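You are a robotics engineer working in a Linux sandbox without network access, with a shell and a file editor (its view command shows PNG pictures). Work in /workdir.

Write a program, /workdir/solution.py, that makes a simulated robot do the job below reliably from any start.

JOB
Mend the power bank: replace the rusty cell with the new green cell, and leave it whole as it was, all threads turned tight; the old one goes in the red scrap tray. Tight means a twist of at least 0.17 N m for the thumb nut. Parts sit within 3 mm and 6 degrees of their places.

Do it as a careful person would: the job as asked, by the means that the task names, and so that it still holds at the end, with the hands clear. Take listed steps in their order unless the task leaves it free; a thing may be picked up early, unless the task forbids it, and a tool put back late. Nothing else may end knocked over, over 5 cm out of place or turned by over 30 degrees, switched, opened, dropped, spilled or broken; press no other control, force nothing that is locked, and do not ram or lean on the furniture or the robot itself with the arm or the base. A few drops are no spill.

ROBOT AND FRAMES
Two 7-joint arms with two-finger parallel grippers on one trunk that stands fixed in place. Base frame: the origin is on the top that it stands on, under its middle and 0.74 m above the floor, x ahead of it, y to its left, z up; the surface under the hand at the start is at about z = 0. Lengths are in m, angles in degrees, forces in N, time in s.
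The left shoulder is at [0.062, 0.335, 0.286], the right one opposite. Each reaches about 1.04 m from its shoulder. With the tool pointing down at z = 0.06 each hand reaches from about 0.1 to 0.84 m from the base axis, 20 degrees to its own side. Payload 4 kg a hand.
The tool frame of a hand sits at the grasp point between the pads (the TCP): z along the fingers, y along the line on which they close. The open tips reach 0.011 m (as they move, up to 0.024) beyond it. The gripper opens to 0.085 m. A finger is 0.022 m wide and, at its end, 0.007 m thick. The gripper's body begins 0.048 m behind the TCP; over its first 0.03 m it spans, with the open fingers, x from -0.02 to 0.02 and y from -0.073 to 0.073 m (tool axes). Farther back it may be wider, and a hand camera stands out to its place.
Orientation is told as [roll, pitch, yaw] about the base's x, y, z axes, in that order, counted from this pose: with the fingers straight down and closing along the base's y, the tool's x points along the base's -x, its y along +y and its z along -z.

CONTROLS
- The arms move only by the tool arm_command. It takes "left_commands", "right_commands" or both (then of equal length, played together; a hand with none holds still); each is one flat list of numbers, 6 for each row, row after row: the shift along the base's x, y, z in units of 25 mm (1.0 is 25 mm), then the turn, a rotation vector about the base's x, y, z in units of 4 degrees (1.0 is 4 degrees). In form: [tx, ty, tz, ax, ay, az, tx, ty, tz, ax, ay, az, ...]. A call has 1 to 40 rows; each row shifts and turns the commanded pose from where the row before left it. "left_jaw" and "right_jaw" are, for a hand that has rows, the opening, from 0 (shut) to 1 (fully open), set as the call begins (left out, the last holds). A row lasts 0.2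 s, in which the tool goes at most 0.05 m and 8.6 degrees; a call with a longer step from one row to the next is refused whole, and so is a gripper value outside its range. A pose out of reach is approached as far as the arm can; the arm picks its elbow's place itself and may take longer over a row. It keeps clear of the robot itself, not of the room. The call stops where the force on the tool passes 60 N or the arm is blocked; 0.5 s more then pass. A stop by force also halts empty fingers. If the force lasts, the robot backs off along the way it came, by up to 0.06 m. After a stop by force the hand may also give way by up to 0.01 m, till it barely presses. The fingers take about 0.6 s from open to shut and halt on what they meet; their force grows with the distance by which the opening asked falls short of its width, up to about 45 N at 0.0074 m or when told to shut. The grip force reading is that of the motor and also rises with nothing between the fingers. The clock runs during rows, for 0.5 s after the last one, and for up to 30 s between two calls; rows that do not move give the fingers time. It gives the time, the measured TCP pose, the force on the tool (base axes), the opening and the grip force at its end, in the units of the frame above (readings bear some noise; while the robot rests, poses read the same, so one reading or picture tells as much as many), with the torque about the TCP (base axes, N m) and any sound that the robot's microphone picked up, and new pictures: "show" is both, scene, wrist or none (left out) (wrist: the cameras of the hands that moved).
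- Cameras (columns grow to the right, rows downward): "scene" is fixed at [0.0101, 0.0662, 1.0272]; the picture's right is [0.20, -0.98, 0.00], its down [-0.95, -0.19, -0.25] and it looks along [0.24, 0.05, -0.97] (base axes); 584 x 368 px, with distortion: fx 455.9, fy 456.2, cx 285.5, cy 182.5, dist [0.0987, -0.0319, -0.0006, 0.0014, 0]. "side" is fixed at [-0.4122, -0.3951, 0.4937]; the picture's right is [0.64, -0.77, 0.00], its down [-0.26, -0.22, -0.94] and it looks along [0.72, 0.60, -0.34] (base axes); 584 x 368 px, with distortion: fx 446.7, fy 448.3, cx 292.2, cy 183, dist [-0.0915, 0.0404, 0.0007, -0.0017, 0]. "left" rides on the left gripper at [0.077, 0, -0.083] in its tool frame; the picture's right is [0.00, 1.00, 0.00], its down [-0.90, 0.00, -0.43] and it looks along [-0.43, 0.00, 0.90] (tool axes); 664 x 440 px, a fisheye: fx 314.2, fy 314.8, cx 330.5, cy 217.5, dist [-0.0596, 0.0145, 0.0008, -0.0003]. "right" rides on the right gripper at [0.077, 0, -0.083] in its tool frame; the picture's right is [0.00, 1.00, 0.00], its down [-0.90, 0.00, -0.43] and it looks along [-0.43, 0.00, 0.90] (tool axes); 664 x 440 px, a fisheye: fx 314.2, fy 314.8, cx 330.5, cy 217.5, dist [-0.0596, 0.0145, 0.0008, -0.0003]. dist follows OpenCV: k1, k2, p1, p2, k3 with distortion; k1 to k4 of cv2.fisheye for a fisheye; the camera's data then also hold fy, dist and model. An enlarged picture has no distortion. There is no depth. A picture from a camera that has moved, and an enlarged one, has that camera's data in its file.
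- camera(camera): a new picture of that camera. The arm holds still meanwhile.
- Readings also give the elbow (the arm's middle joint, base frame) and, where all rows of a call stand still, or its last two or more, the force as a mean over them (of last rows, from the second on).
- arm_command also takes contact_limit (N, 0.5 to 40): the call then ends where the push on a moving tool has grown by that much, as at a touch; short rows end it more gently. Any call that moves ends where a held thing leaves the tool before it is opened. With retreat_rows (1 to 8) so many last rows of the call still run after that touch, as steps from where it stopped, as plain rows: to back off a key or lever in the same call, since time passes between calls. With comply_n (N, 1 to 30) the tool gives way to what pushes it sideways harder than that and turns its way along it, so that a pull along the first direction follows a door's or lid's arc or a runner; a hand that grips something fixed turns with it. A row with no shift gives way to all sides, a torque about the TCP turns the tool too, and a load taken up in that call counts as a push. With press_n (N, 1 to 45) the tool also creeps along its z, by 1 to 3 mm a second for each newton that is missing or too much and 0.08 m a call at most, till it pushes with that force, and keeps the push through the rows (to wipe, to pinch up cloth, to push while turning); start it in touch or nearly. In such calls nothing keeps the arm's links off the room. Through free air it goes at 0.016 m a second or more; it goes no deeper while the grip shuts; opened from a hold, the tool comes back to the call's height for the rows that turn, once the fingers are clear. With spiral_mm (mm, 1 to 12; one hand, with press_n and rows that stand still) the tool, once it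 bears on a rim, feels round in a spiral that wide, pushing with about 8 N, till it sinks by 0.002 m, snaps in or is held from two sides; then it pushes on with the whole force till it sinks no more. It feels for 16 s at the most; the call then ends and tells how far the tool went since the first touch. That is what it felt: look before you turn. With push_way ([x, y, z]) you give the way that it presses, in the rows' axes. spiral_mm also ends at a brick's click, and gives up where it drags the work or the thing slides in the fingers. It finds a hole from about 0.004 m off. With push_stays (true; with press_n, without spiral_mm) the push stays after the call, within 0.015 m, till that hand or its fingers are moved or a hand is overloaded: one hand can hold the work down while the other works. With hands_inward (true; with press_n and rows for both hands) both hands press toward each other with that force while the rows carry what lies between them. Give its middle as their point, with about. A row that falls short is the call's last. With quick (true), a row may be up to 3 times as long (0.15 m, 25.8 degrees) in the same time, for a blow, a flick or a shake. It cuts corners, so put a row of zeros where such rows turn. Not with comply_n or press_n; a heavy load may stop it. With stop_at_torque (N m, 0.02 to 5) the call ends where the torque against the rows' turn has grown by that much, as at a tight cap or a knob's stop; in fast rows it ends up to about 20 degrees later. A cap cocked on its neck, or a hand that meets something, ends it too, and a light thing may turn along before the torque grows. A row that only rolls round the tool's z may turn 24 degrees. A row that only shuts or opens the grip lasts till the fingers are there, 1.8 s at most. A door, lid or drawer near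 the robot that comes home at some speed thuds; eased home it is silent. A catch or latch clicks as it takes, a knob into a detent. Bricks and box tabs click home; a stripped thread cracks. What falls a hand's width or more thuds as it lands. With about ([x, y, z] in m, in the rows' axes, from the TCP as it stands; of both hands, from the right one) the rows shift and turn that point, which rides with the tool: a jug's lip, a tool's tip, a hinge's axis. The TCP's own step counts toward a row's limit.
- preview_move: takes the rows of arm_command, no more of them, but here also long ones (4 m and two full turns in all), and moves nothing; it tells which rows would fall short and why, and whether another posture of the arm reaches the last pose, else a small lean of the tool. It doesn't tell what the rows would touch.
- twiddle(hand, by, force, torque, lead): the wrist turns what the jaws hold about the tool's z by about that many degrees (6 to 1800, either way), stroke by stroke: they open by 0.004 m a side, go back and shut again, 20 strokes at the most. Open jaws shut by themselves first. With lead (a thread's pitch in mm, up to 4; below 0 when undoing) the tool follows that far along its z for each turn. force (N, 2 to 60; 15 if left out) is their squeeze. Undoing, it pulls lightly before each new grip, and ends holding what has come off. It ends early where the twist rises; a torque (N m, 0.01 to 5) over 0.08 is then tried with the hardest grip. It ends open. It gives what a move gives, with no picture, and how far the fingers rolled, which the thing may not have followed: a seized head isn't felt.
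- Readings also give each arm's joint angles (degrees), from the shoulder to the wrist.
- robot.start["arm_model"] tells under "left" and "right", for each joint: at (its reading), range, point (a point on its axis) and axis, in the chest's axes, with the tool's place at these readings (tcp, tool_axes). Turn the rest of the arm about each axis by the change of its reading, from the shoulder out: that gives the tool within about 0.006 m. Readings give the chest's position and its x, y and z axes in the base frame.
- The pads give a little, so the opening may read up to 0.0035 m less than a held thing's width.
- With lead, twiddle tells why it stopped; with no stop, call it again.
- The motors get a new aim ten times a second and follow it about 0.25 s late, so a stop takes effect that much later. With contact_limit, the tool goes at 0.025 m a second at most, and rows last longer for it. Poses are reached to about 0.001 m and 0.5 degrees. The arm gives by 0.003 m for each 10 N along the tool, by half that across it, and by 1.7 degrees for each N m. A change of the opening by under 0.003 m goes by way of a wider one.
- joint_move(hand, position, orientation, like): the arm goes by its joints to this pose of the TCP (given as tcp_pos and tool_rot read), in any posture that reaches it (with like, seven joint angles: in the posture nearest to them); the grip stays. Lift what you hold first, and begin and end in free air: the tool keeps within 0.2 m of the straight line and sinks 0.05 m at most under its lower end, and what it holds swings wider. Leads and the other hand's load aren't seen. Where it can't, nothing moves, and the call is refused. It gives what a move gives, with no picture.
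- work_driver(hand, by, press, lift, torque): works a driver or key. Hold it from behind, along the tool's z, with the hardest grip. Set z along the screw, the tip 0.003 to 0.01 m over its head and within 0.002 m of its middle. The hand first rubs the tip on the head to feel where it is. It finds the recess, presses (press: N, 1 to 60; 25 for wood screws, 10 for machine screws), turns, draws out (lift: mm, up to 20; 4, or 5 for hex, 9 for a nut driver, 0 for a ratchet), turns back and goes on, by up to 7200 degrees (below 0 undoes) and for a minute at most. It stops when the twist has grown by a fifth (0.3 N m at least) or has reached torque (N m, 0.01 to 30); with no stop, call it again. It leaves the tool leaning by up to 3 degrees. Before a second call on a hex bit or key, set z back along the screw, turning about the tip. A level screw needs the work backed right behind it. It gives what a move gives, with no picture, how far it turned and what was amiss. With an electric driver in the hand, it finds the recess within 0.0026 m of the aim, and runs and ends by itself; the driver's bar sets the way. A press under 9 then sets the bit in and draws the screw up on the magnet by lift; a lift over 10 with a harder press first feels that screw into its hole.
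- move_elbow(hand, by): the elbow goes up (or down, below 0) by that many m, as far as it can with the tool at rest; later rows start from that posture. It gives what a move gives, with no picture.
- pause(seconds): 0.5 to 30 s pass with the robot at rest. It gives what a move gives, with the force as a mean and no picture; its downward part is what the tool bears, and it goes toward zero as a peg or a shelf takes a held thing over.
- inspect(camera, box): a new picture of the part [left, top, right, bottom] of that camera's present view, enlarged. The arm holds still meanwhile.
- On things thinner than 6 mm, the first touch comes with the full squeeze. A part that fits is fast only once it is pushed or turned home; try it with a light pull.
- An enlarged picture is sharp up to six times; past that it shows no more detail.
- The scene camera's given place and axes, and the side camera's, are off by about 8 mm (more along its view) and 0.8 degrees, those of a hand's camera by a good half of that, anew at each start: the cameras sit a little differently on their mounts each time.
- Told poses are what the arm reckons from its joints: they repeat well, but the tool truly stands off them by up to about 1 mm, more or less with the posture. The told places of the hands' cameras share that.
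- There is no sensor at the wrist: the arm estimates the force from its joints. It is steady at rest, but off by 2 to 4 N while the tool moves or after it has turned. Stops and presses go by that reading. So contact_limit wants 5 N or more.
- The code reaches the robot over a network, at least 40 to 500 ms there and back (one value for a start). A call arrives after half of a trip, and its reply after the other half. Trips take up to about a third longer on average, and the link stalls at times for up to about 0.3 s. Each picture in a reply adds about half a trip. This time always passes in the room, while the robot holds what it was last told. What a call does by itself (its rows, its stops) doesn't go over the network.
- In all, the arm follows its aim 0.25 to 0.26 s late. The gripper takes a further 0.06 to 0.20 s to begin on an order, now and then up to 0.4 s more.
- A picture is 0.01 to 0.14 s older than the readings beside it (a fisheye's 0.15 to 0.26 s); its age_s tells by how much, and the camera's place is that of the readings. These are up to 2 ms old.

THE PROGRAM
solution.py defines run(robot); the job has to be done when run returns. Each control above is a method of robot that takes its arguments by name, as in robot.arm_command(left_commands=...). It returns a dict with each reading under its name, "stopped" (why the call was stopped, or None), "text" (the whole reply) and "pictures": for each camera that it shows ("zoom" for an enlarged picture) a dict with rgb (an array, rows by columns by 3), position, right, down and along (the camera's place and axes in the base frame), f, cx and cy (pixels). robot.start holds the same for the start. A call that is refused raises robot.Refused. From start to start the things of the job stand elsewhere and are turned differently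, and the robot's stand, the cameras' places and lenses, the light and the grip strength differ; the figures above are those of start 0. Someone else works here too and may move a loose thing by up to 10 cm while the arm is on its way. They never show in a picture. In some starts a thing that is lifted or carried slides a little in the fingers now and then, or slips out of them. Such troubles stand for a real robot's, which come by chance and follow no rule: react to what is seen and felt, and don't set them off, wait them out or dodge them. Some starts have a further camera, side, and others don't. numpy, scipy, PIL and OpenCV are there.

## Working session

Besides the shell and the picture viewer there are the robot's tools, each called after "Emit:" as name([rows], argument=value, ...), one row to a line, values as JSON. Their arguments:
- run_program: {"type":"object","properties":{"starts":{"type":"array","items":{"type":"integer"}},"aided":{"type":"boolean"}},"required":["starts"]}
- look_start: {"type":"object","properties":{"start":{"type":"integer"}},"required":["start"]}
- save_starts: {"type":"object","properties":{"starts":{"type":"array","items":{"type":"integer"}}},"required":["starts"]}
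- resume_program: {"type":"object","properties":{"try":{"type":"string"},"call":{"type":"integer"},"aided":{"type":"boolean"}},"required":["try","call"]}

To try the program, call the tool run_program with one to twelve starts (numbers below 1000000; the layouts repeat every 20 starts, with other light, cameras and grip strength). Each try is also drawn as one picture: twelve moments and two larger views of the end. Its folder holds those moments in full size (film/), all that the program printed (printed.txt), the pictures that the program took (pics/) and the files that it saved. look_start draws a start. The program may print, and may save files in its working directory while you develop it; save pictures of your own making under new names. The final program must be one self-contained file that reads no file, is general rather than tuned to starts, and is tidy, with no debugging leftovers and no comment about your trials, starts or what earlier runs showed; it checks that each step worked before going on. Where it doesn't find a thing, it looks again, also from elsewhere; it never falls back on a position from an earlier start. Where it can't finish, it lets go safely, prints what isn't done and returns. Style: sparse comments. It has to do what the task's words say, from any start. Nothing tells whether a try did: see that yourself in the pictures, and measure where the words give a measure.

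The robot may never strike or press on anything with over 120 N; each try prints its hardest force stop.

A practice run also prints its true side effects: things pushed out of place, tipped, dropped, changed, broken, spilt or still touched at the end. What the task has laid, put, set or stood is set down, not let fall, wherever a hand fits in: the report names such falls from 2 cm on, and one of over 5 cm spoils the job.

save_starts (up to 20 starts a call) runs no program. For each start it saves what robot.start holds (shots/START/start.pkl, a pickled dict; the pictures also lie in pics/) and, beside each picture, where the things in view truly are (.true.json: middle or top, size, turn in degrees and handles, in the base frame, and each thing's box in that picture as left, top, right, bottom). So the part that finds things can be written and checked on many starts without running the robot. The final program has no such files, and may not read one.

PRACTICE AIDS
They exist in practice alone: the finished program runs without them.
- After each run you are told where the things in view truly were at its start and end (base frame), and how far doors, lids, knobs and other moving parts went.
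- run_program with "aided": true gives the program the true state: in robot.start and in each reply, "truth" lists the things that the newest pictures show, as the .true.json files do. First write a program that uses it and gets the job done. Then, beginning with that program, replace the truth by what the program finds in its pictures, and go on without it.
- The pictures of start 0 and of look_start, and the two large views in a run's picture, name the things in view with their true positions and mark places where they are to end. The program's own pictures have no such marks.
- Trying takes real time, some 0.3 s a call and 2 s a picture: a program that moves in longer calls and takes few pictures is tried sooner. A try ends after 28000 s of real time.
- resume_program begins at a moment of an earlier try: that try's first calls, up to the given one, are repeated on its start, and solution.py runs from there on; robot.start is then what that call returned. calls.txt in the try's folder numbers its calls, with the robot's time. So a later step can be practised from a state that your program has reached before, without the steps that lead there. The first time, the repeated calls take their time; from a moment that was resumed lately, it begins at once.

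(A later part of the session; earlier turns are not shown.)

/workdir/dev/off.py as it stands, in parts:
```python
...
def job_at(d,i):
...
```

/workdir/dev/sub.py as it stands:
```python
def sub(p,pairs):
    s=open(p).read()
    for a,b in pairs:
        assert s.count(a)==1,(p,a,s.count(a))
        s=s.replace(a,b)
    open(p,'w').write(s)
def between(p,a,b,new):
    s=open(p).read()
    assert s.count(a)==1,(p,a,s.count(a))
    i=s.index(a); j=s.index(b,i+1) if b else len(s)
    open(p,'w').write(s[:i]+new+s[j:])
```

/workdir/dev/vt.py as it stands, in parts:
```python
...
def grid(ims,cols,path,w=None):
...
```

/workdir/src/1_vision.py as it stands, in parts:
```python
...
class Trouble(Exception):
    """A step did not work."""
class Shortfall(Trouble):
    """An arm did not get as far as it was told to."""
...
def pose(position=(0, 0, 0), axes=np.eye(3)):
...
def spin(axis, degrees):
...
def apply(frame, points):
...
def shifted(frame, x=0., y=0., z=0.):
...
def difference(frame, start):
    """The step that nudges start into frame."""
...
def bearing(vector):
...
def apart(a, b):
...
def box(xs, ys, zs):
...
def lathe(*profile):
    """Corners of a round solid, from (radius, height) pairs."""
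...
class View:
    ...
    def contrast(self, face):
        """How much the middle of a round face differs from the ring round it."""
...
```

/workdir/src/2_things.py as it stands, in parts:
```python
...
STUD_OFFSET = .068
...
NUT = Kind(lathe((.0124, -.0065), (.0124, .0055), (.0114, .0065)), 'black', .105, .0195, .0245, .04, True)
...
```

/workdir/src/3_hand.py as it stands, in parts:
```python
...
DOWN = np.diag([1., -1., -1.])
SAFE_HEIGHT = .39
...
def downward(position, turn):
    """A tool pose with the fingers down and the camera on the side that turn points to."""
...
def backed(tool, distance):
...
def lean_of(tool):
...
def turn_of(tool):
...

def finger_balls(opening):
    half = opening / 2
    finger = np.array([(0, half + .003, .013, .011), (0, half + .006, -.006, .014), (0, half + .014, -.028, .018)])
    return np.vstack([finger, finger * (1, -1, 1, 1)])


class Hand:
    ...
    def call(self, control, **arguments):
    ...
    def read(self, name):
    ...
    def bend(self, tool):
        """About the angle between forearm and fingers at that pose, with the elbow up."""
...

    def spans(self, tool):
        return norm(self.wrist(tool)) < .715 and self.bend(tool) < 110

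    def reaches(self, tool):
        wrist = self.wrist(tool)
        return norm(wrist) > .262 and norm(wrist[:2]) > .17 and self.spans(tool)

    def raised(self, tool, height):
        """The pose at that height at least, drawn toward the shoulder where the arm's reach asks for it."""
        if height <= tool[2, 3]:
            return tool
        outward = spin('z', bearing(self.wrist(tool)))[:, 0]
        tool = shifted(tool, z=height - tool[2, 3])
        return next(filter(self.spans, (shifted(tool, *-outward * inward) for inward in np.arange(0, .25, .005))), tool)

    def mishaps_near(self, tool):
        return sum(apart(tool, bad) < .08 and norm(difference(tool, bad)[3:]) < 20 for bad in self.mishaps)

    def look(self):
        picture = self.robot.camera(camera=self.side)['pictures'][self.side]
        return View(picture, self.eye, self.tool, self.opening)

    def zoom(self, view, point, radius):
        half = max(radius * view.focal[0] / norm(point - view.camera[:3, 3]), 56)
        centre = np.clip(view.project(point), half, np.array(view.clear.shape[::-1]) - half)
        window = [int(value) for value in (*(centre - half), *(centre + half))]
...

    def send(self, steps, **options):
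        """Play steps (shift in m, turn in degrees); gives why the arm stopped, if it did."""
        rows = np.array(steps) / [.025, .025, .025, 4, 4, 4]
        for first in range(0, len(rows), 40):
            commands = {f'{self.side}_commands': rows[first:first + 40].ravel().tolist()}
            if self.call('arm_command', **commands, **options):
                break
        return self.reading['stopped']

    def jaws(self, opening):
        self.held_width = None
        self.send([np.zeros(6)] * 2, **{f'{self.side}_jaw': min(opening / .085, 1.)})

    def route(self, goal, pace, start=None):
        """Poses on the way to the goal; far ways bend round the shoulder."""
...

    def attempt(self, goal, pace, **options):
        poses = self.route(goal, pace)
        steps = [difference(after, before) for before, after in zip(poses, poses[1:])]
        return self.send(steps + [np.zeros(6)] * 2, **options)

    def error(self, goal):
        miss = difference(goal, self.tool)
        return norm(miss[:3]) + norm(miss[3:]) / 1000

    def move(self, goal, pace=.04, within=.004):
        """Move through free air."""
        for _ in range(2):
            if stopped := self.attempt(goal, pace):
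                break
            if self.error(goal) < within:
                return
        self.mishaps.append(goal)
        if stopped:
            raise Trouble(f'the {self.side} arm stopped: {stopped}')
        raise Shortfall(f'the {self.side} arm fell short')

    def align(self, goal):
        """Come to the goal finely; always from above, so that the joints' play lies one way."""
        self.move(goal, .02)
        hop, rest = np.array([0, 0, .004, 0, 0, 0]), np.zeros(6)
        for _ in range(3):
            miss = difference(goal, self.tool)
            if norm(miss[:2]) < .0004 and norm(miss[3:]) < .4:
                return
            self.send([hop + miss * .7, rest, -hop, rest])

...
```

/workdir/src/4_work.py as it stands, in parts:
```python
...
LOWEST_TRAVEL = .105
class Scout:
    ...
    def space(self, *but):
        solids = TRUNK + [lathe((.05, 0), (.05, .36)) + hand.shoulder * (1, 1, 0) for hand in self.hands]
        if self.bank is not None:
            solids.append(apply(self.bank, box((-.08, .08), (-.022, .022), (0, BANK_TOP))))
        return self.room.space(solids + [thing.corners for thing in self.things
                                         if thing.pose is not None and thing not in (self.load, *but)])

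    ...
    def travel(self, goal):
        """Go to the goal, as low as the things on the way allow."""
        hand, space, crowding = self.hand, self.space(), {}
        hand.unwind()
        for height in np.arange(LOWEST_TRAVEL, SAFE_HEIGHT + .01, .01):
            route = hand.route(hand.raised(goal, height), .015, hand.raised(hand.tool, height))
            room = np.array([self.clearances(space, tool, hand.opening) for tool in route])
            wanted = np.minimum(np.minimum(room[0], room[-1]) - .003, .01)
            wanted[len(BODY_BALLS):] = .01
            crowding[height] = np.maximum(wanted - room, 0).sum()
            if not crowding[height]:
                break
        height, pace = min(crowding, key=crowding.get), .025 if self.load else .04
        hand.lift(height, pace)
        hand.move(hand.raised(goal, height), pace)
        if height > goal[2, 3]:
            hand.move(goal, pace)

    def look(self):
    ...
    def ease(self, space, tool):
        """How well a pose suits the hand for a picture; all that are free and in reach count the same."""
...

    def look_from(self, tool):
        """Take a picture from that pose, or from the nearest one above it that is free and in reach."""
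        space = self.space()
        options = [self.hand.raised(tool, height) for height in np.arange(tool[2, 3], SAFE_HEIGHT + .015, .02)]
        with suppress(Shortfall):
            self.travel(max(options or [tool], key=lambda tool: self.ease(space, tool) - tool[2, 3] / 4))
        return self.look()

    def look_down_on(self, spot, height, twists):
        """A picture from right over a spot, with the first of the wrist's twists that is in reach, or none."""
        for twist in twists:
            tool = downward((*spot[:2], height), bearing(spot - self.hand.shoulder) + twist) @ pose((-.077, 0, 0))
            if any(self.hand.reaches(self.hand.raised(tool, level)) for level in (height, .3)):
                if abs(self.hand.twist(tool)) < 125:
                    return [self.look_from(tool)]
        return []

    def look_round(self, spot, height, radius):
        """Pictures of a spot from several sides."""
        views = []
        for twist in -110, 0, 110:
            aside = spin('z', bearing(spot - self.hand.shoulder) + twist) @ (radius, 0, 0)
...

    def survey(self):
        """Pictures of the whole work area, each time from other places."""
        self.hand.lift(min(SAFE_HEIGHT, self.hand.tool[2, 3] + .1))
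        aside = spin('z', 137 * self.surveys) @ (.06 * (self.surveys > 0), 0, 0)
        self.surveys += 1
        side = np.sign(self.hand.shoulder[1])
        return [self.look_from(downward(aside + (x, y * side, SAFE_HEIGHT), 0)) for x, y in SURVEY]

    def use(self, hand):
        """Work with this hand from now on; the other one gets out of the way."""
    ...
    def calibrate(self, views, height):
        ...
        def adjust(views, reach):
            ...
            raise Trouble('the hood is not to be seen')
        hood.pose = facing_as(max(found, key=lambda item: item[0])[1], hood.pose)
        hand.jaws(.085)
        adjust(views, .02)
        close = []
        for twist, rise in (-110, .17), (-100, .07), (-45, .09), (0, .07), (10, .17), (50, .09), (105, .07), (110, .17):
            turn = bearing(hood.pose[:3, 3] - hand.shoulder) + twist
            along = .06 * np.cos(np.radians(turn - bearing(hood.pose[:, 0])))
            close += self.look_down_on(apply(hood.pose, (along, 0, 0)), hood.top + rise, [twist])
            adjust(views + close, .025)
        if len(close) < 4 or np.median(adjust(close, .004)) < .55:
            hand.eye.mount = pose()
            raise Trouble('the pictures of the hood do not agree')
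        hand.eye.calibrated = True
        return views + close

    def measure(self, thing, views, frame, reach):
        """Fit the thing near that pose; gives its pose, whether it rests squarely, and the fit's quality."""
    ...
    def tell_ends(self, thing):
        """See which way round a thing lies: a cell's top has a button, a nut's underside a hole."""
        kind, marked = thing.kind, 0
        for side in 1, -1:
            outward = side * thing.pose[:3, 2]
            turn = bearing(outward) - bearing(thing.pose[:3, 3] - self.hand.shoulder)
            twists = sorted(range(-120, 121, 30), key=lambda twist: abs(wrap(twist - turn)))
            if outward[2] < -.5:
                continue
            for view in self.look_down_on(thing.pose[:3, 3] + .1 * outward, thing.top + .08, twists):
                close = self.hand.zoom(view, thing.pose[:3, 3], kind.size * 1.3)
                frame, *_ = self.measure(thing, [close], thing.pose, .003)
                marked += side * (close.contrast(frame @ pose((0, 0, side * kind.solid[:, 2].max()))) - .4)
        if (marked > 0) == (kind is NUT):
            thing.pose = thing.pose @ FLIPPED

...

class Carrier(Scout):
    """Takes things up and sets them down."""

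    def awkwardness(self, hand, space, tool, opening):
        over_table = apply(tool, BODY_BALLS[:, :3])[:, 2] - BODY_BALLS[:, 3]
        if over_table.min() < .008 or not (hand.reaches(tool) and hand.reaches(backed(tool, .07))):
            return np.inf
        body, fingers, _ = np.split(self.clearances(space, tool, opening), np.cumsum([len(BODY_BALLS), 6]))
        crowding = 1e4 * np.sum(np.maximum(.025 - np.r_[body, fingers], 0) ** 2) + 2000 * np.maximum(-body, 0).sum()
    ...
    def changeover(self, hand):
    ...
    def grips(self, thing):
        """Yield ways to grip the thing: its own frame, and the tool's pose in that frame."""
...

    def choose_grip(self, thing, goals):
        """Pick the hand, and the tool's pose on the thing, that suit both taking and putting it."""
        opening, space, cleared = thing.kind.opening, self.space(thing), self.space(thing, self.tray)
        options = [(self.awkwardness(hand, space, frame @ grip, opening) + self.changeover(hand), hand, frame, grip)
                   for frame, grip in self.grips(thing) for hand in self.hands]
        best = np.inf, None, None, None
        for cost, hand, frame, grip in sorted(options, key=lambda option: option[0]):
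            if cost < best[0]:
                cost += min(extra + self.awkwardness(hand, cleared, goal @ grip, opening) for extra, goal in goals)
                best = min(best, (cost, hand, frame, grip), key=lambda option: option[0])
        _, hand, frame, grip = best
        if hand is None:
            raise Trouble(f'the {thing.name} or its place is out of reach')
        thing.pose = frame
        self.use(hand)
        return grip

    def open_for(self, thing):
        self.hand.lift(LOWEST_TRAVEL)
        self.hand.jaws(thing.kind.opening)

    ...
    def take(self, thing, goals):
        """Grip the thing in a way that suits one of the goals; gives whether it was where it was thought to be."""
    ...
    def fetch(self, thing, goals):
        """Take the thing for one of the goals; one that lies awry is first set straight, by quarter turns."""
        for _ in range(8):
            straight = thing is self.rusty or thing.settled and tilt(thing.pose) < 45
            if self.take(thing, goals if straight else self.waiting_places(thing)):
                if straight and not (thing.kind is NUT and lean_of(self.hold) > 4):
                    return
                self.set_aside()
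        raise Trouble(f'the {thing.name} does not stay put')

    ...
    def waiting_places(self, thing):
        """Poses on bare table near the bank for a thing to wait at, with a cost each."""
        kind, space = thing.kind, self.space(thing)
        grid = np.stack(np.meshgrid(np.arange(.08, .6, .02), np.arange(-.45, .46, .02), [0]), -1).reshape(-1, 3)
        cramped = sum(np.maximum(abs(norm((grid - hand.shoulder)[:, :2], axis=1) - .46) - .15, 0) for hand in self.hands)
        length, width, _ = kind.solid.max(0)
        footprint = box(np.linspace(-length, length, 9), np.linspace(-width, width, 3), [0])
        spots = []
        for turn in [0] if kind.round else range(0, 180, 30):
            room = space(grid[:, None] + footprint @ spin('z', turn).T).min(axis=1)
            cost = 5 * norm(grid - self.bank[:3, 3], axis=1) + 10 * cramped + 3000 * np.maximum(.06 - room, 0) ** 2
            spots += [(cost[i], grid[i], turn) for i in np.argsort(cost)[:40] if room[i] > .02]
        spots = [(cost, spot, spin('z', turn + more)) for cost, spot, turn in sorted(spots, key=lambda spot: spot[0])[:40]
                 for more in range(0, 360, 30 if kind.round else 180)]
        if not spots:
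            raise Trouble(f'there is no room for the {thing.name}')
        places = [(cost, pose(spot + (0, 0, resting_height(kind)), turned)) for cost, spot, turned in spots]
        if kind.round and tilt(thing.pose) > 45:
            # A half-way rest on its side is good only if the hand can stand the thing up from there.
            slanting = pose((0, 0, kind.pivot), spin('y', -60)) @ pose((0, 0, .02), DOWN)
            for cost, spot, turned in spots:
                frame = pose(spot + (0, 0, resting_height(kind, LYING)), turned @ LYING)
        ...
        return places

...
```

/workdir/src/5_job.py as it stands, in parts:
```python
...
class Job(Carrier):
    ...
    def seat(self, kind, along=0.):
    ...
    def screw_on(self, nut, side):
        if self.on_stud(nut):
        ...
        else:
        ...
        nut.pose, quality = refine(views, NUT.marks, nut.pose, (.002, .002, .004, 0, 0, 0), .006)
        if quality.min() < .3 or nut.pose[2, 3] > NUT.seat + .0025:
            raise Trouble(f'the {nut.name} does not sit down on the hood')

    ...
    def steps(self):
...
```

```bash
cd /workdir && cat > /tmp/e.py <<'E'
import sys; sys.path.insert(0,'dev')
from sub import sub,between
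between('src/3_hand.py','    def spans(','    def look(self)','''    def reaches(self, tool):
        wrist = self.wrist(tool)
        return .262 < norm(wrist) < .715 and norm(wrist[:2]) > .17 and self.bend(tool) < 110

    def raised(self, tool, height):
        """The pose at that height at least, moved to or from the shoulder as far as the arm's reach asks."""
        tool = shifted(tool, z=max(height - tool[2, 3], 0))
        outward = spin('z', bearing(self.wrist(tool)))[:, 0]
        options = (shifted(tool, *outward * step * .005) for step in sorted(range(-50, 51), key=abs))
        return next(filter(self.reaches, options), tool)

    def mishaps_near(self, tool):
        return sum(np.exp(-(norm(difference(tool, bad)[3:]) / 15) ** 2) for bad in self.mishaps if apart(tool, bad) < .08)

    def gets_to(self, tool):
        """Whether the arm can come down to that pose without meeting the rest of the robot."""
        hover = backed(tool, .07)
        way = self.route(self.raised(hover, .15), .05, self.raised(self.tool, .15))
        return 'fall short' not in self.robot.preview_move(**self.commands(steps_along(
            [self.tool, *way[::2], hover, tool])))['text']

''')
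between('src/3_hand.py','    def send(','    def jaws(','''    def commands(self, steps):
        return {f'{self.side}_commands': (np.array(steps) / [.025, .025, .025, 4, 4, 4]).ravel().tolist()}

    def send(self, steps, **options):
        """Play steps (shift in m, turn in degrees); gives why the arm stopped, if it did."""
        for first in range(0, len(steps), 40):
            if self.call('arm_command', **self.commands(steps[first:first + 40]), **options):
                break
        return self.reading['stopped']

''')
between('src/3_hand.py','    def attempt(','    def align(','''    def attempt(self, goal, pace, **options):
        return self.send(steps_along(self.route(goal, pace)) + [np.zeros(6)] * 2, **options)

    def error(self, goal):
        miss = difference(goal, self.tool)
        return norm(miss[:3]) + norm(miss[3:]) / 1000

    def move(self, goal, pace=.04, within=.004):
        """Move through free air; an arm that cannot get there comes back."""
        start = self.tool
        for attempt in range(3):
            if attempt == 2:
                self.call('move_elbow', hand=self.side, by=.3)
            if stopped := self.attempt(goal, pace):
                self.mishaps.append(goal)
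                raise Trouble(f'the {self.side} arm stopped: {stopped}')
            if self.error(goal) < within:
                return
        self.mishaps.append(goal)
        self.attempt(start, pace)
        raise Shortfall(f'the {self.side} arm fell short')

''')
sub('src/3_hand.py',[('''def finger_balls(''','''def steps_along(poses):
    return [difference(after, before) for before, after in zip(poses, poses[1:])]


def finger_balls(''')])
between('src/4_work.py','    def look_from(','    def survey(','''    def look_from(self, tool):
        """Take a picture from that pose, or from the nearest one above it that is free and in reach."""
        space = self.space()
        options = [self.hand.raised(tool, height) for height in np.arange(LOWEST_TRAVEL - .03, SAFE_HEIGHT + .01, .02)]
        with suppress(Shortfall):
            self.travel(max(options, key=lambda option: self.ease(space, option) - norm(difference(option, tool)[:3]) / 4))
        return self.look()

    def look_down_on(self, spot, height, twists):
        """A picture from right over a spot, with the first of the wrist's twists that is in reach."""
        tools = [downward((*spot[:2], height), bearing(spot - self.hand.shoulder) + twist) @ pose((-.077, 0, 0))
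                 for twist in twists]
        return self.look_from(next(filter(self.hand.reaches, tools), tools[0]))

    def look_round(self, spot, height, radius):
        """Pictures of a spot from several sides."""
        outward = bearing(spot - self.hand.shoulder)
        return [self.look_down_on(spot + spin('z', outward + twist) @ (radius, 0, 0), height, (twist, twist / 2, 100, -100))
                for twist in (-110, 0, 110)]

''')
sub('src/4_work.py',[
("lathe((.05, 0), (.05, .36))","lathe((.068, 0), (.068, .36))"),
('''        hand.move(hand.raised(goal, height), pace)
        if height > goal[2, 3]:
            hand.move(goal, pace)
''','''        hand.move(over := hand.raised(goal, height), pace)
        if not np.allclose(over, goal):
            hand.move(goal, pace)
'''),
("close += self.look_down_on(apply(hood.pose, (along, 0, 0)), hood.top + rise, [twist])","close.append(self.look_down_on(apply(hood.pose, (along, 0, 0)), hood.top + rise, [twist]))"),
("if len(close) < 4 or np.median(adjust(close, .004)) < .55:","if np.median(adjust(close, .004)) < .55:"),
('''            for view in self.look_down_on(thing.pose[:3, 3] + .1 * outward, thing.top + .08, twists):
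                close = self.hand.zoom(view, thing.pose[:3, 3], kind.size * 1.3)
                frame, *_ = self.measure(thing, [close], thing.pose, .003)
                marked += side * (close.contrast(frame @ pose((0, 0, side * kind.solid[:, 2].max()))) - .4)
''','''            view = self.look_down_on(thing.pose[:3, 3] + .1 * outward, thing.top + .08, twists)
            close = self.hand.zoom(view, thing.pose[:3, 3], kind.size * 1.3)
            frame, *_ = self.measure(thing, [close], thing.pose, .003)
            marked += side * (close.contrast(frame @ pose((0, 0, side * kind.solid[:, 2].max()))) - .4)
'''),
])
between('src/4_work.py','    def choose_grip(','    def open_for(','''    def best_grip(self, thing, goals):
        """The hand, the thing's frame and the tool's pose on it that suit both taking and putting it."""
        opening, space, cleared = thing.kind.opening, self.space(thing), self.space(thing, self.tray)
        options = [(self.awkwardness(hand, space, frame @ grip, opening) + self.changeover(hand)
                    + 30 * needs_new_grip(thing, grip), hand, frame, grip)
                   for frame, grip in self.grips(thing) for hand in self.hands]
        lowest, best = np.inf, None
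        for cost, hand, frame, grip in sorted(options, key=lambda option: option[0]):
            if cost < lowest:
                cost += min(extra + self.awkwardness(hand, cleared, goal @ grip, opening) for extra, goal in goals)
                if cost < lowest:
                    lowest, best = cost, (hand, frame, grip)
        if best is None:
            raise Trouble(f'the {thing.name} or its place is out of reach')
        return best

    def choose_grip(self, thing, goals):
        """Change to the hand that is best for the thing; gives the tool's pose on it."""
        for _ in range(8):
            hand, thing.pose, grip = self.best_grip(thing, goals)
            self.use(hand)
            if hand.gets_to(thing.pose @ grip):
                break
            hand.mishaps.append(thing.pose @ grip)
        return grip

''')
sub('src/4_work.py',[
('''class Carrier(Scout):''','''def needs_new_grip(thing, grip):
    """A nut can be screwed on only by a hand that is in line with it."""
    return thing.kind is NUT and lean_of(grip) > 4


class Carrier(Scout):'''),
("if straight and not (thing.kind is NUT and lean_of(self.hold) > 4):","if straight and not needs_new_grip(thing, self.hold):"),
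])
between('src/4_work.py','        cramped = sum(','        if not spots:','''        off_range = [abs(norm((grid - hand.shoulder)[:, :2], axis=1) - .47) for hand in self.hands]
        remote = 5 * norm(grid - self.bank[:3, 3], axis=1) + 10 * np.maximum(np.array(off_range) - .15, 0).sum(axis=0)
        length, width, _ = kind.solid.max(0)
        footprint = box(np.linspace(-length, length, 9), np.linspace(-width, width, 3), [0])
        turns = [0] if kind.round else range(0, 180, 30)
        room = np.array([space(grid[:, None] + footprint @ spin('z', turn).T).min(axis=1) for turn in turns])
        cost = remote + 3000 * np.maximum(.06 - room, 0) ** 2
        best = {index for off in off_range
                for index in sorted(zip(*np.nonzero((room > .02) & (off < .2))), key=cost.__getitem__)[:24]}
        spots = [(cost[i, j], grid[j], spin('z', turns[i] + more))
                 for i, j in sorted(best) for more in range(0, 360, 30 if kind.round else 180)]
''')
sub('src/5_job.py',[("NUT.seat + .0025","NUT.seat + .0035")])
E
python3 /tmp/e.py && python3 dev/build.py && cat > /tmp/t.py <<'E'
exec(open('dev/off.py').read())
import time
def show_(job,th,goals):
    t=time.time(); h,f,g=job.best_grip(th,goals); T=f@g
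    print(th.name,h.side,'turn',round(turn_of(T)),'lean',round(lean_of(T)),'twist',round(h.twist(T)),'t',round(time.time()-t,1))
job=job_at('runs/022_start19',4); show_(job,job.board,job.waiting_places(job.board))
job=job_at('runs/022_start0',7); show_(job,job.cell,[(0, job.socket @ pose(axes=spin('z', turn))) for turn in (0, 180)])
job=job_at('runs/022_start14',11); seat=job.seat(NUT,-STUD_OFFSET); show_(job,job.nuts[1],[(0, seat @ pose(axes=spin('z', turn))) for turn in range(0, 360, 90)])
print(job.nuts[1].pose[:3,3])
for h in job.hands: print(h.side,[round(job.awkwardness(h,job.space(job.nuts[1]),seat@pose((0,0,NUT.rise),spin('z',t)@DOWN),.04),1) for t in range(0,360,90)])
E
python3 /tmp/t.py
```

```text
1580 lines
contact board right turn 90 lean 0 twist 23 t 0.2
new cell right turn -29 lean 15 twist -104 t 0.3
second thumb nut left turn -30 lean 0 twist 28 t 0.4
[ 0.28   -0.01    0.0065]
right [inf, inf, inf, inf]
left [np.float64(49.3), np.float64(24.9), np.float64(26.1), np.float64(24.5)]
```

```bash
cd /workdir && cat > /tmp/e.py <<'E'
import sys; sys.path.insert(0,'dev')
from sub import sub,between
sub('src/4_work.py',[
('''        if best is None:
            raise Trouble(f'the {thing.name} or its place is out of reach')
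        return best
''','''        return best
'''),
('''            hand, thing.pose, grip = self.best_grip(thing, goals)
''','''            if not (best := self.best_grip(thing, goals)):
                raise Trouble(f'the {thing.name} or its place is out of reach')
            hand, thing.pose, grip = best
'''),
('''            if self.take(thing, goals if straight else self.waiting_places(thing)):
                if straight and not''','''            ready = straight and self.best_grip(thing, goals)
            if self.take(thing, goals if ready else self.waiting_places(thing)):
                if ready and not'''),
])
E
python3 /tmp/e.py && python3 dev/build.py hazard=30 slips=4
```

```text
1582 lines
```

Emit:
run_program(starts=[40,54,59,41,42,43,52,55,57,58,50,47], aided=true)

```text
start 40: the program ran to its end; ended at 1291 s after 605 calls; force stops 0; side effects: none; picture: runs/024_start40/film.png
truly, at the start (base frame, m): green cell middle [0.159, 0.293, 0.033], turned -106.0 degrees; yellow hood middle [0.228, 0.06, 0.075], turned -90.0 degrees; thumb nut middle [0.228, 0.128, 0.105], turned -90.0 degrees; thumb nut middle [0.228, -0.008, 0.105], turned -90.0 degrees; scrap top [0.368, 0.116, 0.004], turned -95.0 degrees; leaflet middle [0.583, -0.055, 0.133], turned -99.0 degrees; magnifying glass middle [0.618, 0.48, 0.009], turned -65.0 degrees; red scrap tray middle [0.368, 0.116, 0.012], turned -95.0 degrees; white key middle [0.309, 0.608, 0.007], turned -73.0 degrees; power bank middle [0.212, 0.06, 0.056], turned -90.0 degrees
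truly, at the end (base frame, m): green cell middle [0.227, 0.06, 0.049], turned 0.0 degrees; blue contact board middle [0.228, 0.06, 0.087], turned -89.0 degrees; yellow hood middle [0.228, 0.061, 0.075], turned -90.0 degrees; thumb nut middle [0.228, 0.128, 0.105], turned 11.0 degrees; thumb nut middle [0.228, -0.008, 0.105], turned 86.0 degrees; rusty cell middle [0.368, 0.115, 0.037], turned -94.0 degrees; scrap top [0.368, 0.116, 0.004], turned -95.0 degrees; power bank middle [0.212, 0.06, 0.056], turned -90.0 degrees; red scrap tray middle [0.368, 0.116, 0.012], turned -95.0 degrees; leaflet middle [0.583, -0.055, 0.133], turned -99.0 degrees
Trying to take off the second nut: the load slipped out of the fingers
Trying to lift off the contact board: the load slipped out of the fingers
Trying to put back the contact board: the load slipped out of the fingers
Trying to tighten the first nut: the load slipped out of the fingers

start 54: the program ran to its end; ended at 1262 s after 622 calls; force stops 0; side effects: none; picture: runs/024_start54/film.png
truly, at the start (base frame, m): green cell middle [0.172, 0.2, 0.033], turned -50.0 degrees; yellow hood middle [0.178, -0.09, 0.075], turned -90.0 degrees; thumb nut middle [0.178, -0.022, 0.105], turned -90.0 degrees; thumb nut middle [0.178, -0.158, 0.105], turned -90.0 degrees; scrap top [0.268, -0.34, 0.004], turned -90.0 degrees; ring binder middle [0.538, -0.64, 0.159], turned -90.0 degrees; leaflet middle [0.487, -0.213, 0.133], turned -103.0 degrees; red scrap tray middle [0.268, -0.34, 0.012], turned -90.0 degrees; magnifying glass middle [0.568, 0.33, 0.009], turned -65.0 degrees
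truly, at the end (base frame, m): green cell middle [0.178, -0.046, 0.049], turned -90.0 degrees; green cell middle [0.178, -0.068, 0.049], turned -90.0 degrees; green cell middle [0.178, -0.09, 0.049], turned -35.0 degrees; green cell middle [0.178, -0.113, 0.049], turned -90.0 degrees; green cell middle [0.178, -0.135, 0.049], turned -90.0 degrees; blue contact board middle [0.178, -0.09, 0.087], turned -90.0 degrees; yellow hood middle [0.359, 0.031, 0.022], turned -90.0 degrees; thumb nut middle [0.28, -0.089, 0.007], turned -19.0 degrees; thumb nut middle [0.279, -0.01, 0.007], turned -84.0 degrees; rusty cell middle [0.252, -0.314, 0.037], turned -109.0 degrees; scrap top [0.268, -0.34, 0.004], turned -90.0 degrees; leaflet middle [0.487, -0.213, 0.133], turned -103.0 degrees; power bank middle [0.162, -0.09, 0.056], turned -90.0 degrees; magnifying glass middle [0.568, 0.33, 0.009], turned -65.0 degrees
Trying to put the rusty cell in the tray: the rusty cell does not come away: the held thing left the tool
Trying to put the rusty cell in the tray: the rusty cell did not come to rest
Trying to put the rusty cell in the tray: the load slipped out of the fingers
Trying to put back the hood: the hood does not come away: the held thing left the tool
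Trying to put back the hood: the load slipped out of the fingers
Trying to put back the hood: the hood does not go into its place
Trying to put back the hood: the load slipped out of the fingers
Trying to put back the hood: the hood does not go into its place
Trying to put back the hood: the hood does not go into its place
Not done: put back the hood, tighten the first nut, tighten the second nut

start 59: the program ran to its end; ended at 1052 s after 552 calls; force stops 0; side effects: none; picture: runs/024_start59/film.png
truly, at the start (base frame, m): green cell middle [0.341, 0.162, 0.033], turned 123.0 degrees; yellow hood middle [0.228, 0.06, 0.075], turned -90.0 degrees; thumb nut middle [0.228, 0.128, 0.105], turned -90.0 degrees; thumb nut middle [0.228, -0.008, 0.105], turned -90.0 degrees; scrap top [0.318, -0.19, 0.004], turned -90.0 degrees; leaflet middle [0.558, 0.033, 0.133], turned -90.0 degrees; red scrap tray middle [0.318, -0.19, 0.012], turned -90.0 degrees; power bank middle [0.212, 0.06, 0.056], turned -90.0 degrees; magnifying glass middle [0.618, 0.48, 0.009], turned -65.0 degrees
truly, at the end (base frame, m): green cell middle [0.228, 0.06, 0.049], turned 153.0 degrees; blue contact board middle [0.228, 0.06, 0.087], turned -89.0 degrees; yellow hood middle [0.228, 0.059, 0.075], turned -90.0 degrees; thumb nut middle [0.228, 0.128, 0.105], turned -49.0 degrees; thumb nut middle [0.228, -0.008, 0.105], turned 122.0 degrees; rusty cell middle [0.32, -0.191, 0.037], turned -120.0 degrees; scrap top [0.318, -0.19, 0.004], turned -90.0 degrees; power bank middle [0.212, 0.06, 0.056], turned -90.0 degrees; red scrap tray middle [0.318, -0.19, 0.012], turned -90.0 degrees; leaflet middle [0.558, 0.033, 0.133], turned -90.0 degrees
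Trying to put the rusty cell in the tray: the load slipped out of the fingers
Trying to put back the hood: the load slipped out of the fingers
Trying to put back the hood: the hood does not come away: the held thing left the tool
Trying to put back the hood: the load slipped out of the fingers

start 41: the program ran to its end; ended at 814 s after 450 calls; force stops 0; side effects: none; picture: runs/024_start41/film.png
truly, at the start (base frame, m): green cell middle [0.381, 0.078, 0.033], turned 70.0 degrees; yellow hood middle [0.228, -0.09, 0.075], turned -90.0 degrees; thumb nut middle [0.228, -0.022, 0.105], turned -90.0 degrees; thumb nut middle [0.228, -0.158, 0.105], turned -90.0 degrees; scrap top [0.314, -0.195, 0.004], turned 93.0 degrees; leaflet middle [0.578, -0.111, 0.133], turned -98.0 degrees; magnifying glass middle [0.618, 0.33, 0.009], turned -65.0 degrees; ring binder middle [0.588, -0.64, 0.159], turned -90.0 degrees; red scrap tray middle [0.314, -0.195, 0.012], turned 93.0 degrees; power bank middle [0.212, -0.09, 0.056], turned -90.0 degrees
truly, at the end (base frame, m): green cell middle [0.228, -0.045, 0.049], turned -75.0 degrees; green cell middle [0.228, -0.067, 0.049], turned -74.0 degrees; green cell middle [0.228, -0.09, 0.049], turned 108.0 degrees; green cell middle [0.228, -0.113, 0.049], turned -78.0 degrees; green cell middle [0.228, -0.135, 0.049], turned -77.0 degrees; blue contact board middle [0.28, -0.03, 0.006], turned -89.0 degrees; yellow hood middle [0.158, 0.148, 0.023], turned -120.0 degrees; thumb nut middle [0.341, -0.049, 0.007], turned -14.0 degrees; thumb nut middle [0.24, 0.091, 0.007], turned 36.0 degrees; rusty cell middle [0.315, -0.196, 0.013], turned -177.0 degrees; scrap top [0.314, -0.195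, 0.004], turned 93.0 degrees; power bank middle [0.212, -0.09, 0.056], turned -90.0 degrees; red scrap tray middle [0.314, -0.195, 0.012], turned 93.0 degrees; leaflet middle [0.578, -0.111, 0.133], turned -98.0 degrees
Trying to lift off the hood: the load slipped out of the fingers
Trying to lift off the hood: the load slipped out of the fingers
Trying to lift off the contact board: the load slipped out of the fingers
Trying to put the rusty cell in the tray: the load slipped out of the fingers
Trying to put back the contact board: the right arm fell short
Trying to put back the contact board: the right arm fell short
Trying to put back the contact board: the right arm fell short
Trying to put back the contact board: the right arm fell short
Trying to put back the contact board: the right arm fell short
Trying to put back the contact board: the left arm fell short
Not done: put back the contact board, put back the hood, tighten the first nut, tighten the second nut

start 42: the program ran to its end; ended at 1079 s after 511 calls; force stops 0; side effects: none; picture: runs/024_start42/film.png
truly, at the start (base frame, m): green cell middle [0.337, 0.097, 0.033], turned 116.0 degrees; yellow hood middle [0.228, 0.01, 0.075], turned -90.0 degrees; thumb nut middle [0.228, 0.078, 0.105], turned -90.0 degrees; thumb nut middle [0.228, -0.058, 0.105], turned -90.0 degrees; scrap top [0.318, -0.24, 0.004], turned -90.0 degrees; leaflet middle [0.566, -0.098, 0.133], turned -102.0 degrees; ring binder middle [0.588, -0.54, 0.159], turned -90.0 degrees; red scrap tray middle [0.318, -0.24, 0.012], turned -90.0 degrees; power bank middle [0.212, 0.01, 0.056], turned -90.0 degrees
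truly, at the end (base frame, m): green cell middle [0.227, 0.01, 0.049], turned 146.0 degrees; blue contact board middle [0.228, 0.009, 0.087], turned -89.0 degrees; yellow hood middle [0.228, 0.011, 0.075], turned -90.0 degrees; thumb nut middle [0.227, 0.078, 0.105], turned -57.0 degrees; thumb nut middle [0.228, -0.058, 0.105], turned 118.0 degrees; rusty cell middle [0.333, -0.24, 0.037], turned -120.0 degrees; scrap top [0.318, -0.24, 0.004], turned -90.0 degrees; power bank middle [0.212, 0.01, 0.056], turned -90.0 degrees; red scrap tray middle [0.318, -0.24, 0.012], turned -90.0 degrees; leaflet middle [0.566, -0.098, 0.133], turned -102.0 degrees
Trying to put back the hood: the load slipped out of the fingers

start 43: the program ran to its end; ended at 971 s after 452 calls; force stops 0; side effects: none; picture: runs/024_start43/film.png
truly, at the start (base frame, m): green cell middle [0.353, 0.054, 0.033], turned -60.0 degrees; yellow hood middle [0.228, 0.06, 0.075], turned -90.0 degrees; thumb nut middle [0.228, 0.128, 0.105], turned -90.0 degrees; thumb nut middle [0.228, -0.008, 0.105], turned -90.0 degrees; scrap top [0.318, -0.19, 0.004], turned -90.0 degrees; leaflet middle [0.587, 0.03, 0.133], turned -93.0 degrees; red scrap tray middle [0.318, -0.19, 0.012], turned -90.0 degrees; power bank middle [0.212, 0.06, 0.056], turned -90.0 degrees; ring binder middle [0.588, -0.49, 0.159], turned -90.0 degrees
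truly, at the end (base frame, m): green cell middle [0.228, 0.105, 0.049], turned -90.0 degrees; green cell middle [0.228, 0.083, 0.049], turned -90.0 degrees; green cell middle [0.228, 0.06, 0.049], turned -30.0 degrees; green cell middle [0.228, 0.037, 0.049], turned -90.0 degrees; green cell middle [0.228, 0.015, 0.049], turned -89.0 degrees; blue contact board middle [0.356, -0.008, 0.006], turned -70.0 degrees; yellow hood middle [0.401, 0.19, 0.023], turned -90.0 degrees; thumb nut middle [0.321, 0.151, 0.007], turned -170.0 degrees; thumb nut middle [0.32, -0.052, 0.007], turned 147.0 degrees; rusty cell middle [0.318, -0.191, 0.037], turned -120.0 degrees; scrap top [0.318, -0.19, 0.004], turned -90.0 degrees; power bank middle [0.212, 0.06, 0.056], turned -90.0 degrees; leaflet middle [0.587, 0.03, 0.133], turned -93.0 degrees; red scrap tray middle [0.318, -0.19, 0.012], turned -90.0 degrees
Trying to take off the second nut: the load slipped out of the fingers
Trying to take off the second nut: the load slipped out of the fingers
Trying to put back the contact board: the load slipped out of the fingers
Trying to put back the contact board: the load slipped out of the fingers
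Trying to put back the contact board: the fingers missed the contact board
Trying to put back the contact board: the fingers missed the contact board
Trying to put back the contact board: the fingers missed the contact board
Trying to put back the contact board: the fingers missed the contact board
Not done: put back the contact board, put back the hood, tighten the first nut, tighten the second nut

start 52: the program ran to its end; ended at 1155 s after 557 calls; force stops 0; side effects: none; picture: runs/024_start52/film.png
truly, at the start (base frame, m): green cell middle [0.35, 0.151, 0.033], turned -163.0 degrees; yellow hood middle [0.204, 0.093, 0.075], turned -135.0 degrees; thumb nut middle [0.252, 0.141, 0.105], turned -135.0 degrees; thumb nut middle [0.156, 0.045, 0.105], turned -135.0 degrees; scrap top [0.091, -0.147, 0.004], turned -135.0 degrees; leaflet middle [0.427, -0.016, 0.133], turned -132.0 degrees; white key middle [0.564, 0.509, 0.007], turned -122.0 degrees; orange key middle [0.605, 0.466, 0.007], turned -130.0 degrees; power bank middle [0.192, 0.105, 0.056], turned -135.0 degrees; white key middle [0.649, 0.424, 0.007], turned -118.0 degrees; red scrap tray middle [0.091, -0.147, 0.012], turned -135.0 degrees
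truly, at the end (base frame, m): green cell middle [0.203, 0.094, 0.049], turned -163.0 degrees; blue contact board middle [0.203, 0.094, 0.087], turned -135.0 degrees; yellow hood middle [0.204, 0.094, 0.075], turned -135.0 degrees; thumb nut middle [0.251, 0.142, 0.105], turned -118.0 degrees; thumb nut middle [0.156, 0.045, 0.105], turned 43.0 degrees; rusty cell middle [0.111, -0.126, 0.037], turned -135.0 degrees; scrap top [0.091, -0.147, 0.004], turned -135.0 degrees; power bank middle [0.192, 0.105, 0.056], turned -135.0 degrees; leaflet middle [0.415, -0.012, 0.133], turned -135.0 degrees; red scrap tray middle [0.091, -0.147, 0.012], turned -135.0 degrees
Trying to take off the second nut: the load slipped out of the fingers
Trying to lift off the contact board: the load slipped out of the fingers
Trying to put back the hood: the fingers met something over the hood
Trying to put back the hood: the load slipped out of the fingers

start 55: the program ran to its end; ended at 1098 s after 584 calls; force stops 0; side effects: none; picture: runs/024_start55/film.png
truly, at the start (base frame, m): green cell middle [0.416, -0.131, 0.033], turned 174.0 degrees; yellow hood middle [0.228, -0.04, 0.075], turned -90.0 degrees; thumb nut middle [0.228, 0.028, 0.105], turned -90.0 degrees; thumb nut middle [0.228, -0.108, 0.105], turned -90.0 degrees; scrap top [0.318, -0.29, 0.004], turned -90.0 degrees; ring binder middle [0.588, -0.59, 0.159], turned -90.0 degrees; leaflet middle [0.549, 0.009, 0.133], turned -89.0 degrees; red scrap tray middle [0.318, -0.29, 0.012], turned -90.0 degrees; power bank middle [0.212, -0.04, 0.056], turned -90.0 degrees
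truly, at the end (base frame, m): green cell middle [0.228, -0.04, 0.049], turned 100.0 degrees; blue contact board middle [0.228, -0.04, 0.087], turned -90.0 degrees; yellow hood middle [0.228, -0.039, 0.075], turned -90.0 degrees; thumb nut middle [0.227, 0.028, 0.105], turned -69.0 degrees; thumb nut middle [0.228, -0.108, 0.105], turned 118.0 degrees; rusty cell middle [0.334, -0.292, 0.037], turned -120.0 degrees; scrap top [0.318, -0.29, 0.004], turned -90.0 degrees; power bank middle [0.212, -0.04, 0.056], turned -90.0 degrees; red scrap tray middle [0.318, -0.29, 0.012], turned -90.0 degrees; leaflet middle [0.549, 0.009, 0.133], turned -89.0 degrees
Trying to take off the first nut: the load slipped out of the fingers
Trying to lift off the hood: the load slipped out of the fingers
Trying to put back the hood: the load slipped out of the fingers
Trying to put back the hood: the load slipped out of the fingers

start 57: the program ran to its end; ended at 720 s after 343 calls; force stops 0; side effects: pb worn was dropped, not set down; picture: runs/024_start57/film.png
truly, at the start (base frame, m): green cell middle [0.091, -0.032, 0.033], turned 177.0 degrees; yellow hood middle [0.228, -0.04, 0.075], turned -90.0 degrees; thumb nut middle [0.228, 0.028, 0.105], turned -90.0 degrees; thumb nut middle [0.228, -0.108, 0.105], turned -90.0 degrees; scrap top [0.269, -0.199, 0.004], turned 13.0 degrees; ring binder middle [0.588, -0.59, 0.159], turned -90.0 degrees; leaflet middle [0.568, -0.169, 0.133], turned -107.0 degrees; power bank middle [0.212, -0.04, 0.056], turned -90.0 degrees
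truly, at the end (base frame, m): green cell middle [0.228, 0.005, 0.049], turned -89.0 degrees; green cell middle [0.228, -0.018, 0.049], turned -90.0 degrees; green cell middle [0.091, -0.032, 0.033], turned 177.0 degrees; green cell middle [0.228, -0.063, 0.049], turned -90.0 degrees; green cell middle [0.228, -0.086, 0.049], turned -90.0 degrees; blue contact board middle [0.42, 0.211, 0.006], turned -90.0 degrees; yellow hood middle [0.428, -0.004, 0.022], turned -92.0 degrees; thumb nut middle [0.325, -0.03, 0.007], turned -156.0 degrees; thumb nut middle [0.321, 0.031, 0.007], turned 24.0 degrees; rusty cell middle [0.326, -0.067, 0.009], turned 45.0 degrees; scrap top [0.269, -0.199, 0.004], turned 13.0 degrees; power bank middle [0.212, -0.04, 0.056], turned -90.0 degrees; red scrap tray middle [0.269, -0.199, 0.012], turned 13.0 degrees; leaflet middle [0.568, -0.169, 0.133], turned -107.0 degrees
Trying to lift off the hood: the load slipped out of the fingers
Trying to lift off the hood: the load slipped out of the fingers
Trying to put the rusty cell in the tray: the load slipped out of the fingers
Trying to put the rusty cell in the tray: the fingers met something over the rusty cell
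Trying to put the rusty cell in the tray: the fingers met something over the rusty cell
Trying to put the rusty cell in the tray: the fingers met something over the rusty cell
Trying to put the rusty cell in the tray: the fingers met something over the rusty cell
Trying to put the rusty cell in the tray: the fingers met something over the rusty cell
Not done: put the rusty cell in the tray, put in the new cell, put back the contact board, put back the hood, tighten the first nu

start 58: the program ran to its end; ended at 1070 s after 520 calls; force stops 0; side effects: none; picture: runs/024_start58/film.png
truly, at the start (base frame, m): green cell middle [0.268, 0.32, 0.033], turned -52.0 degrees; yellow hood middle [0.228, -0.04, 0.075], turned -90.0 degrees; thumb nut middle [0.228, 0.028, 0.105], turned -90.0 degrees; thumb nut middle [0.228, -0.108, 0.105], turned -90.0 degrees; scrap top [0.318, -0.29, 0.004], turned -90.0 degrees; leaflet middle [0.521, -0.123, 0.133], turned -88.0 degrees; red scrap tray middle [0.318, -0.29, 0.012], turned -90.0 degrees; ring binder middle [0.588, -0.59, 0.159], turned -90.0 degrees; power bank middle [0.212, -0.04, 0.056], turned -90.0 degrees; magnifying glass middle [0.618, 0.38, 0.009], turned -65.0 degrees
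truly, at the end (base frame, m): green cell middle [0.228, -0.041, 0.049], turned -38.0 degrees; blue contact board middle [0.227, -0.041, 0.087], turned -90.0 degrees; yellow hood middle [0.228, -0.041, 0.075], turned -90.0 degrees; thumb nut middle [0.227, 0.028, 0.105], turned -101.0 degrees; thumb nut middle [0.228, -0.108, 0.105], turned 102.0 degrees; rusty cell middle [0.334, -0.289, 0.037], turned -120.0 degrees; scrap top [0.318, -0.29, 0.004], turned -90.0 degrees; power bank middle [0.212, -0.04, 0.056], turned -90.0 degrees; red scrap tray middle [0.318, -0.29, 0.012], turned -90.0 degrees; leaflet middle [0.521, -0.123, 0.133], turned -88.0 degrees
Trying to take off the second nut: the load slipped out of the fingers
Trying to put back the hood: the load slipped out of the fingers

start 50: the program ran to its end; ended at 1047 s after 509 calls; force stops 0; side effects: none; picture: runs/024_start50/film.png
truly, at the start (base frame, m): green cell middle [0.113, 0.147, 0.033], turned 3.0 degrees; yellow hood middle [0.228, 0.06, 0.075], turned -90.0 degrees; thumb nut middle [0.228, 0.128, 0.105], turned -90.0 degrees; thumb nut middle [0.228, -0.008, 0.105], turned -90.0 degrees; scrap top [0.318, -0.19, 0.004], turned -90.0 degrees; red scrap tray middle [0.318, -0.19, 0.012], turned -90.0 degrees; leaflet middle [0.527, 0.136, 0.133], turned -89.0 degrees; ring binder middle [0.588, -0.49, 0.159], turned -90.0 degrees; power bank middle [0.212, 0.06, 0.056], turned -90.0 degrees
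truly, at the end (base frame, m): green cell middle [0.228, 0.06, 0.049], turned 18.0 degrees; blue contact board middle [0.228, 0.059, 0.087], turned -89.0 degrees; yellow hood middle [0.228, 0.06, 0.075], turned -90.0 degrees; thumb nut middle [0.228, 0.128, 0.105], turned -44.0 degrees; thumb nut middle [0.228, -0.008, 0.105], turned 140.0 degrees; rusty cell middle [0.319, -0.192, 0.037], turned -121.0 degrees; scrap top [0.318, -0.19, 0.004], turned -90.0 degrees; power bank middle [0.212, 0.06, 0.056], turned -90.0 degrees; red scrap tray middle [0.318, -0.19, 0.012], turned -90.0 degrees; leaflet middle [0.527, 0.136, 0.133], turned -89.0 degrees
Trying to lift off the hood: the load slipped out of the fingers
Trying to lift off the contact board: the load slipped out of the fingers
Trying to put the rusty cell in the tray: the load slipped out of the fingers

start 47: the program ran to its end; ended at 1273 s after 603 calls; force stops 0; side effects: none; picture: runs/024_start47/film.png
truly, at the start (base frame, m): green cell middle [0.285, -0.165, 0.033], turned 62.0 degrees; yellow hood middle [0.228, -0.04, 0.075], turned -90.0 degrees; thumb nut middle [0.228, 0.028, 0.105], turned -90.0 degrees; thumb nut middle [0.228, -0.108, 0.105], turned -90.0 degrees; scrap top [0.318, -0.29, 0.004], turned -90.0 degrees; leaflet middle [0.52, -0.117, 0.133], turned -96.0 degrees; ring binder middle [0.588, -0.59, 0.159], turned -90.0 degrees; red scrap tray middle [0.318, -0.29, 0.012], turned -90.0 degrees; power bank middle [0.212, -0.04, 0.056], turned -90.0 degrees
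truly, at the end (base frame, m): green cell middle [0.228, -0.041, 0.049], turned 166.0 degrees; yellow hood middle [0.227, -0.041, 0.075], turned -90.0 degrees; thumb nut middle [0.227, 0.027, 0.105], turned -37.0 degrees; thumb nut middle [0.399, -0.081, 0.007], turned -178.0 degrees; rusty cell middle [0.331, -0.289, 0.037], turned -90.0 degrees; scrap top [0.318, -0.29, 0.004], turned -90.0 degrees; leaflet middle [0.521, -0.117, 0.133], turned -96.0 degrees; power bank middle [0.211, -0.041, 0.056], turned -90.0 degrees; red scrap tray middle [0.318, -0.29, 0.012], turned -90.0 degrees
Trying to take off the first nut: the load slipped out of the fingers
Trying to take off the second nut: the load slipped out of the fingers
Trying to lift off the hood: the load slipped out of the fingers
Trying to lift off the contact board: the load slipped out of the fingers
Trying to tighten the second nut: the fingers missed the second thumb nut
Trying to tighten the second nut: the fingers missed the second thumb nut
Trying to tighten the second nut: the fingers missed the second thumb nut
Trying to tighten the second nut: the fingers missed the second thumb nut
Trying to tighten the second nut: the fingers missed the second thumb nut
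Trying to tighten the second nut: the fingers missed the second thumb nut
Not done: tighten the second nut
```

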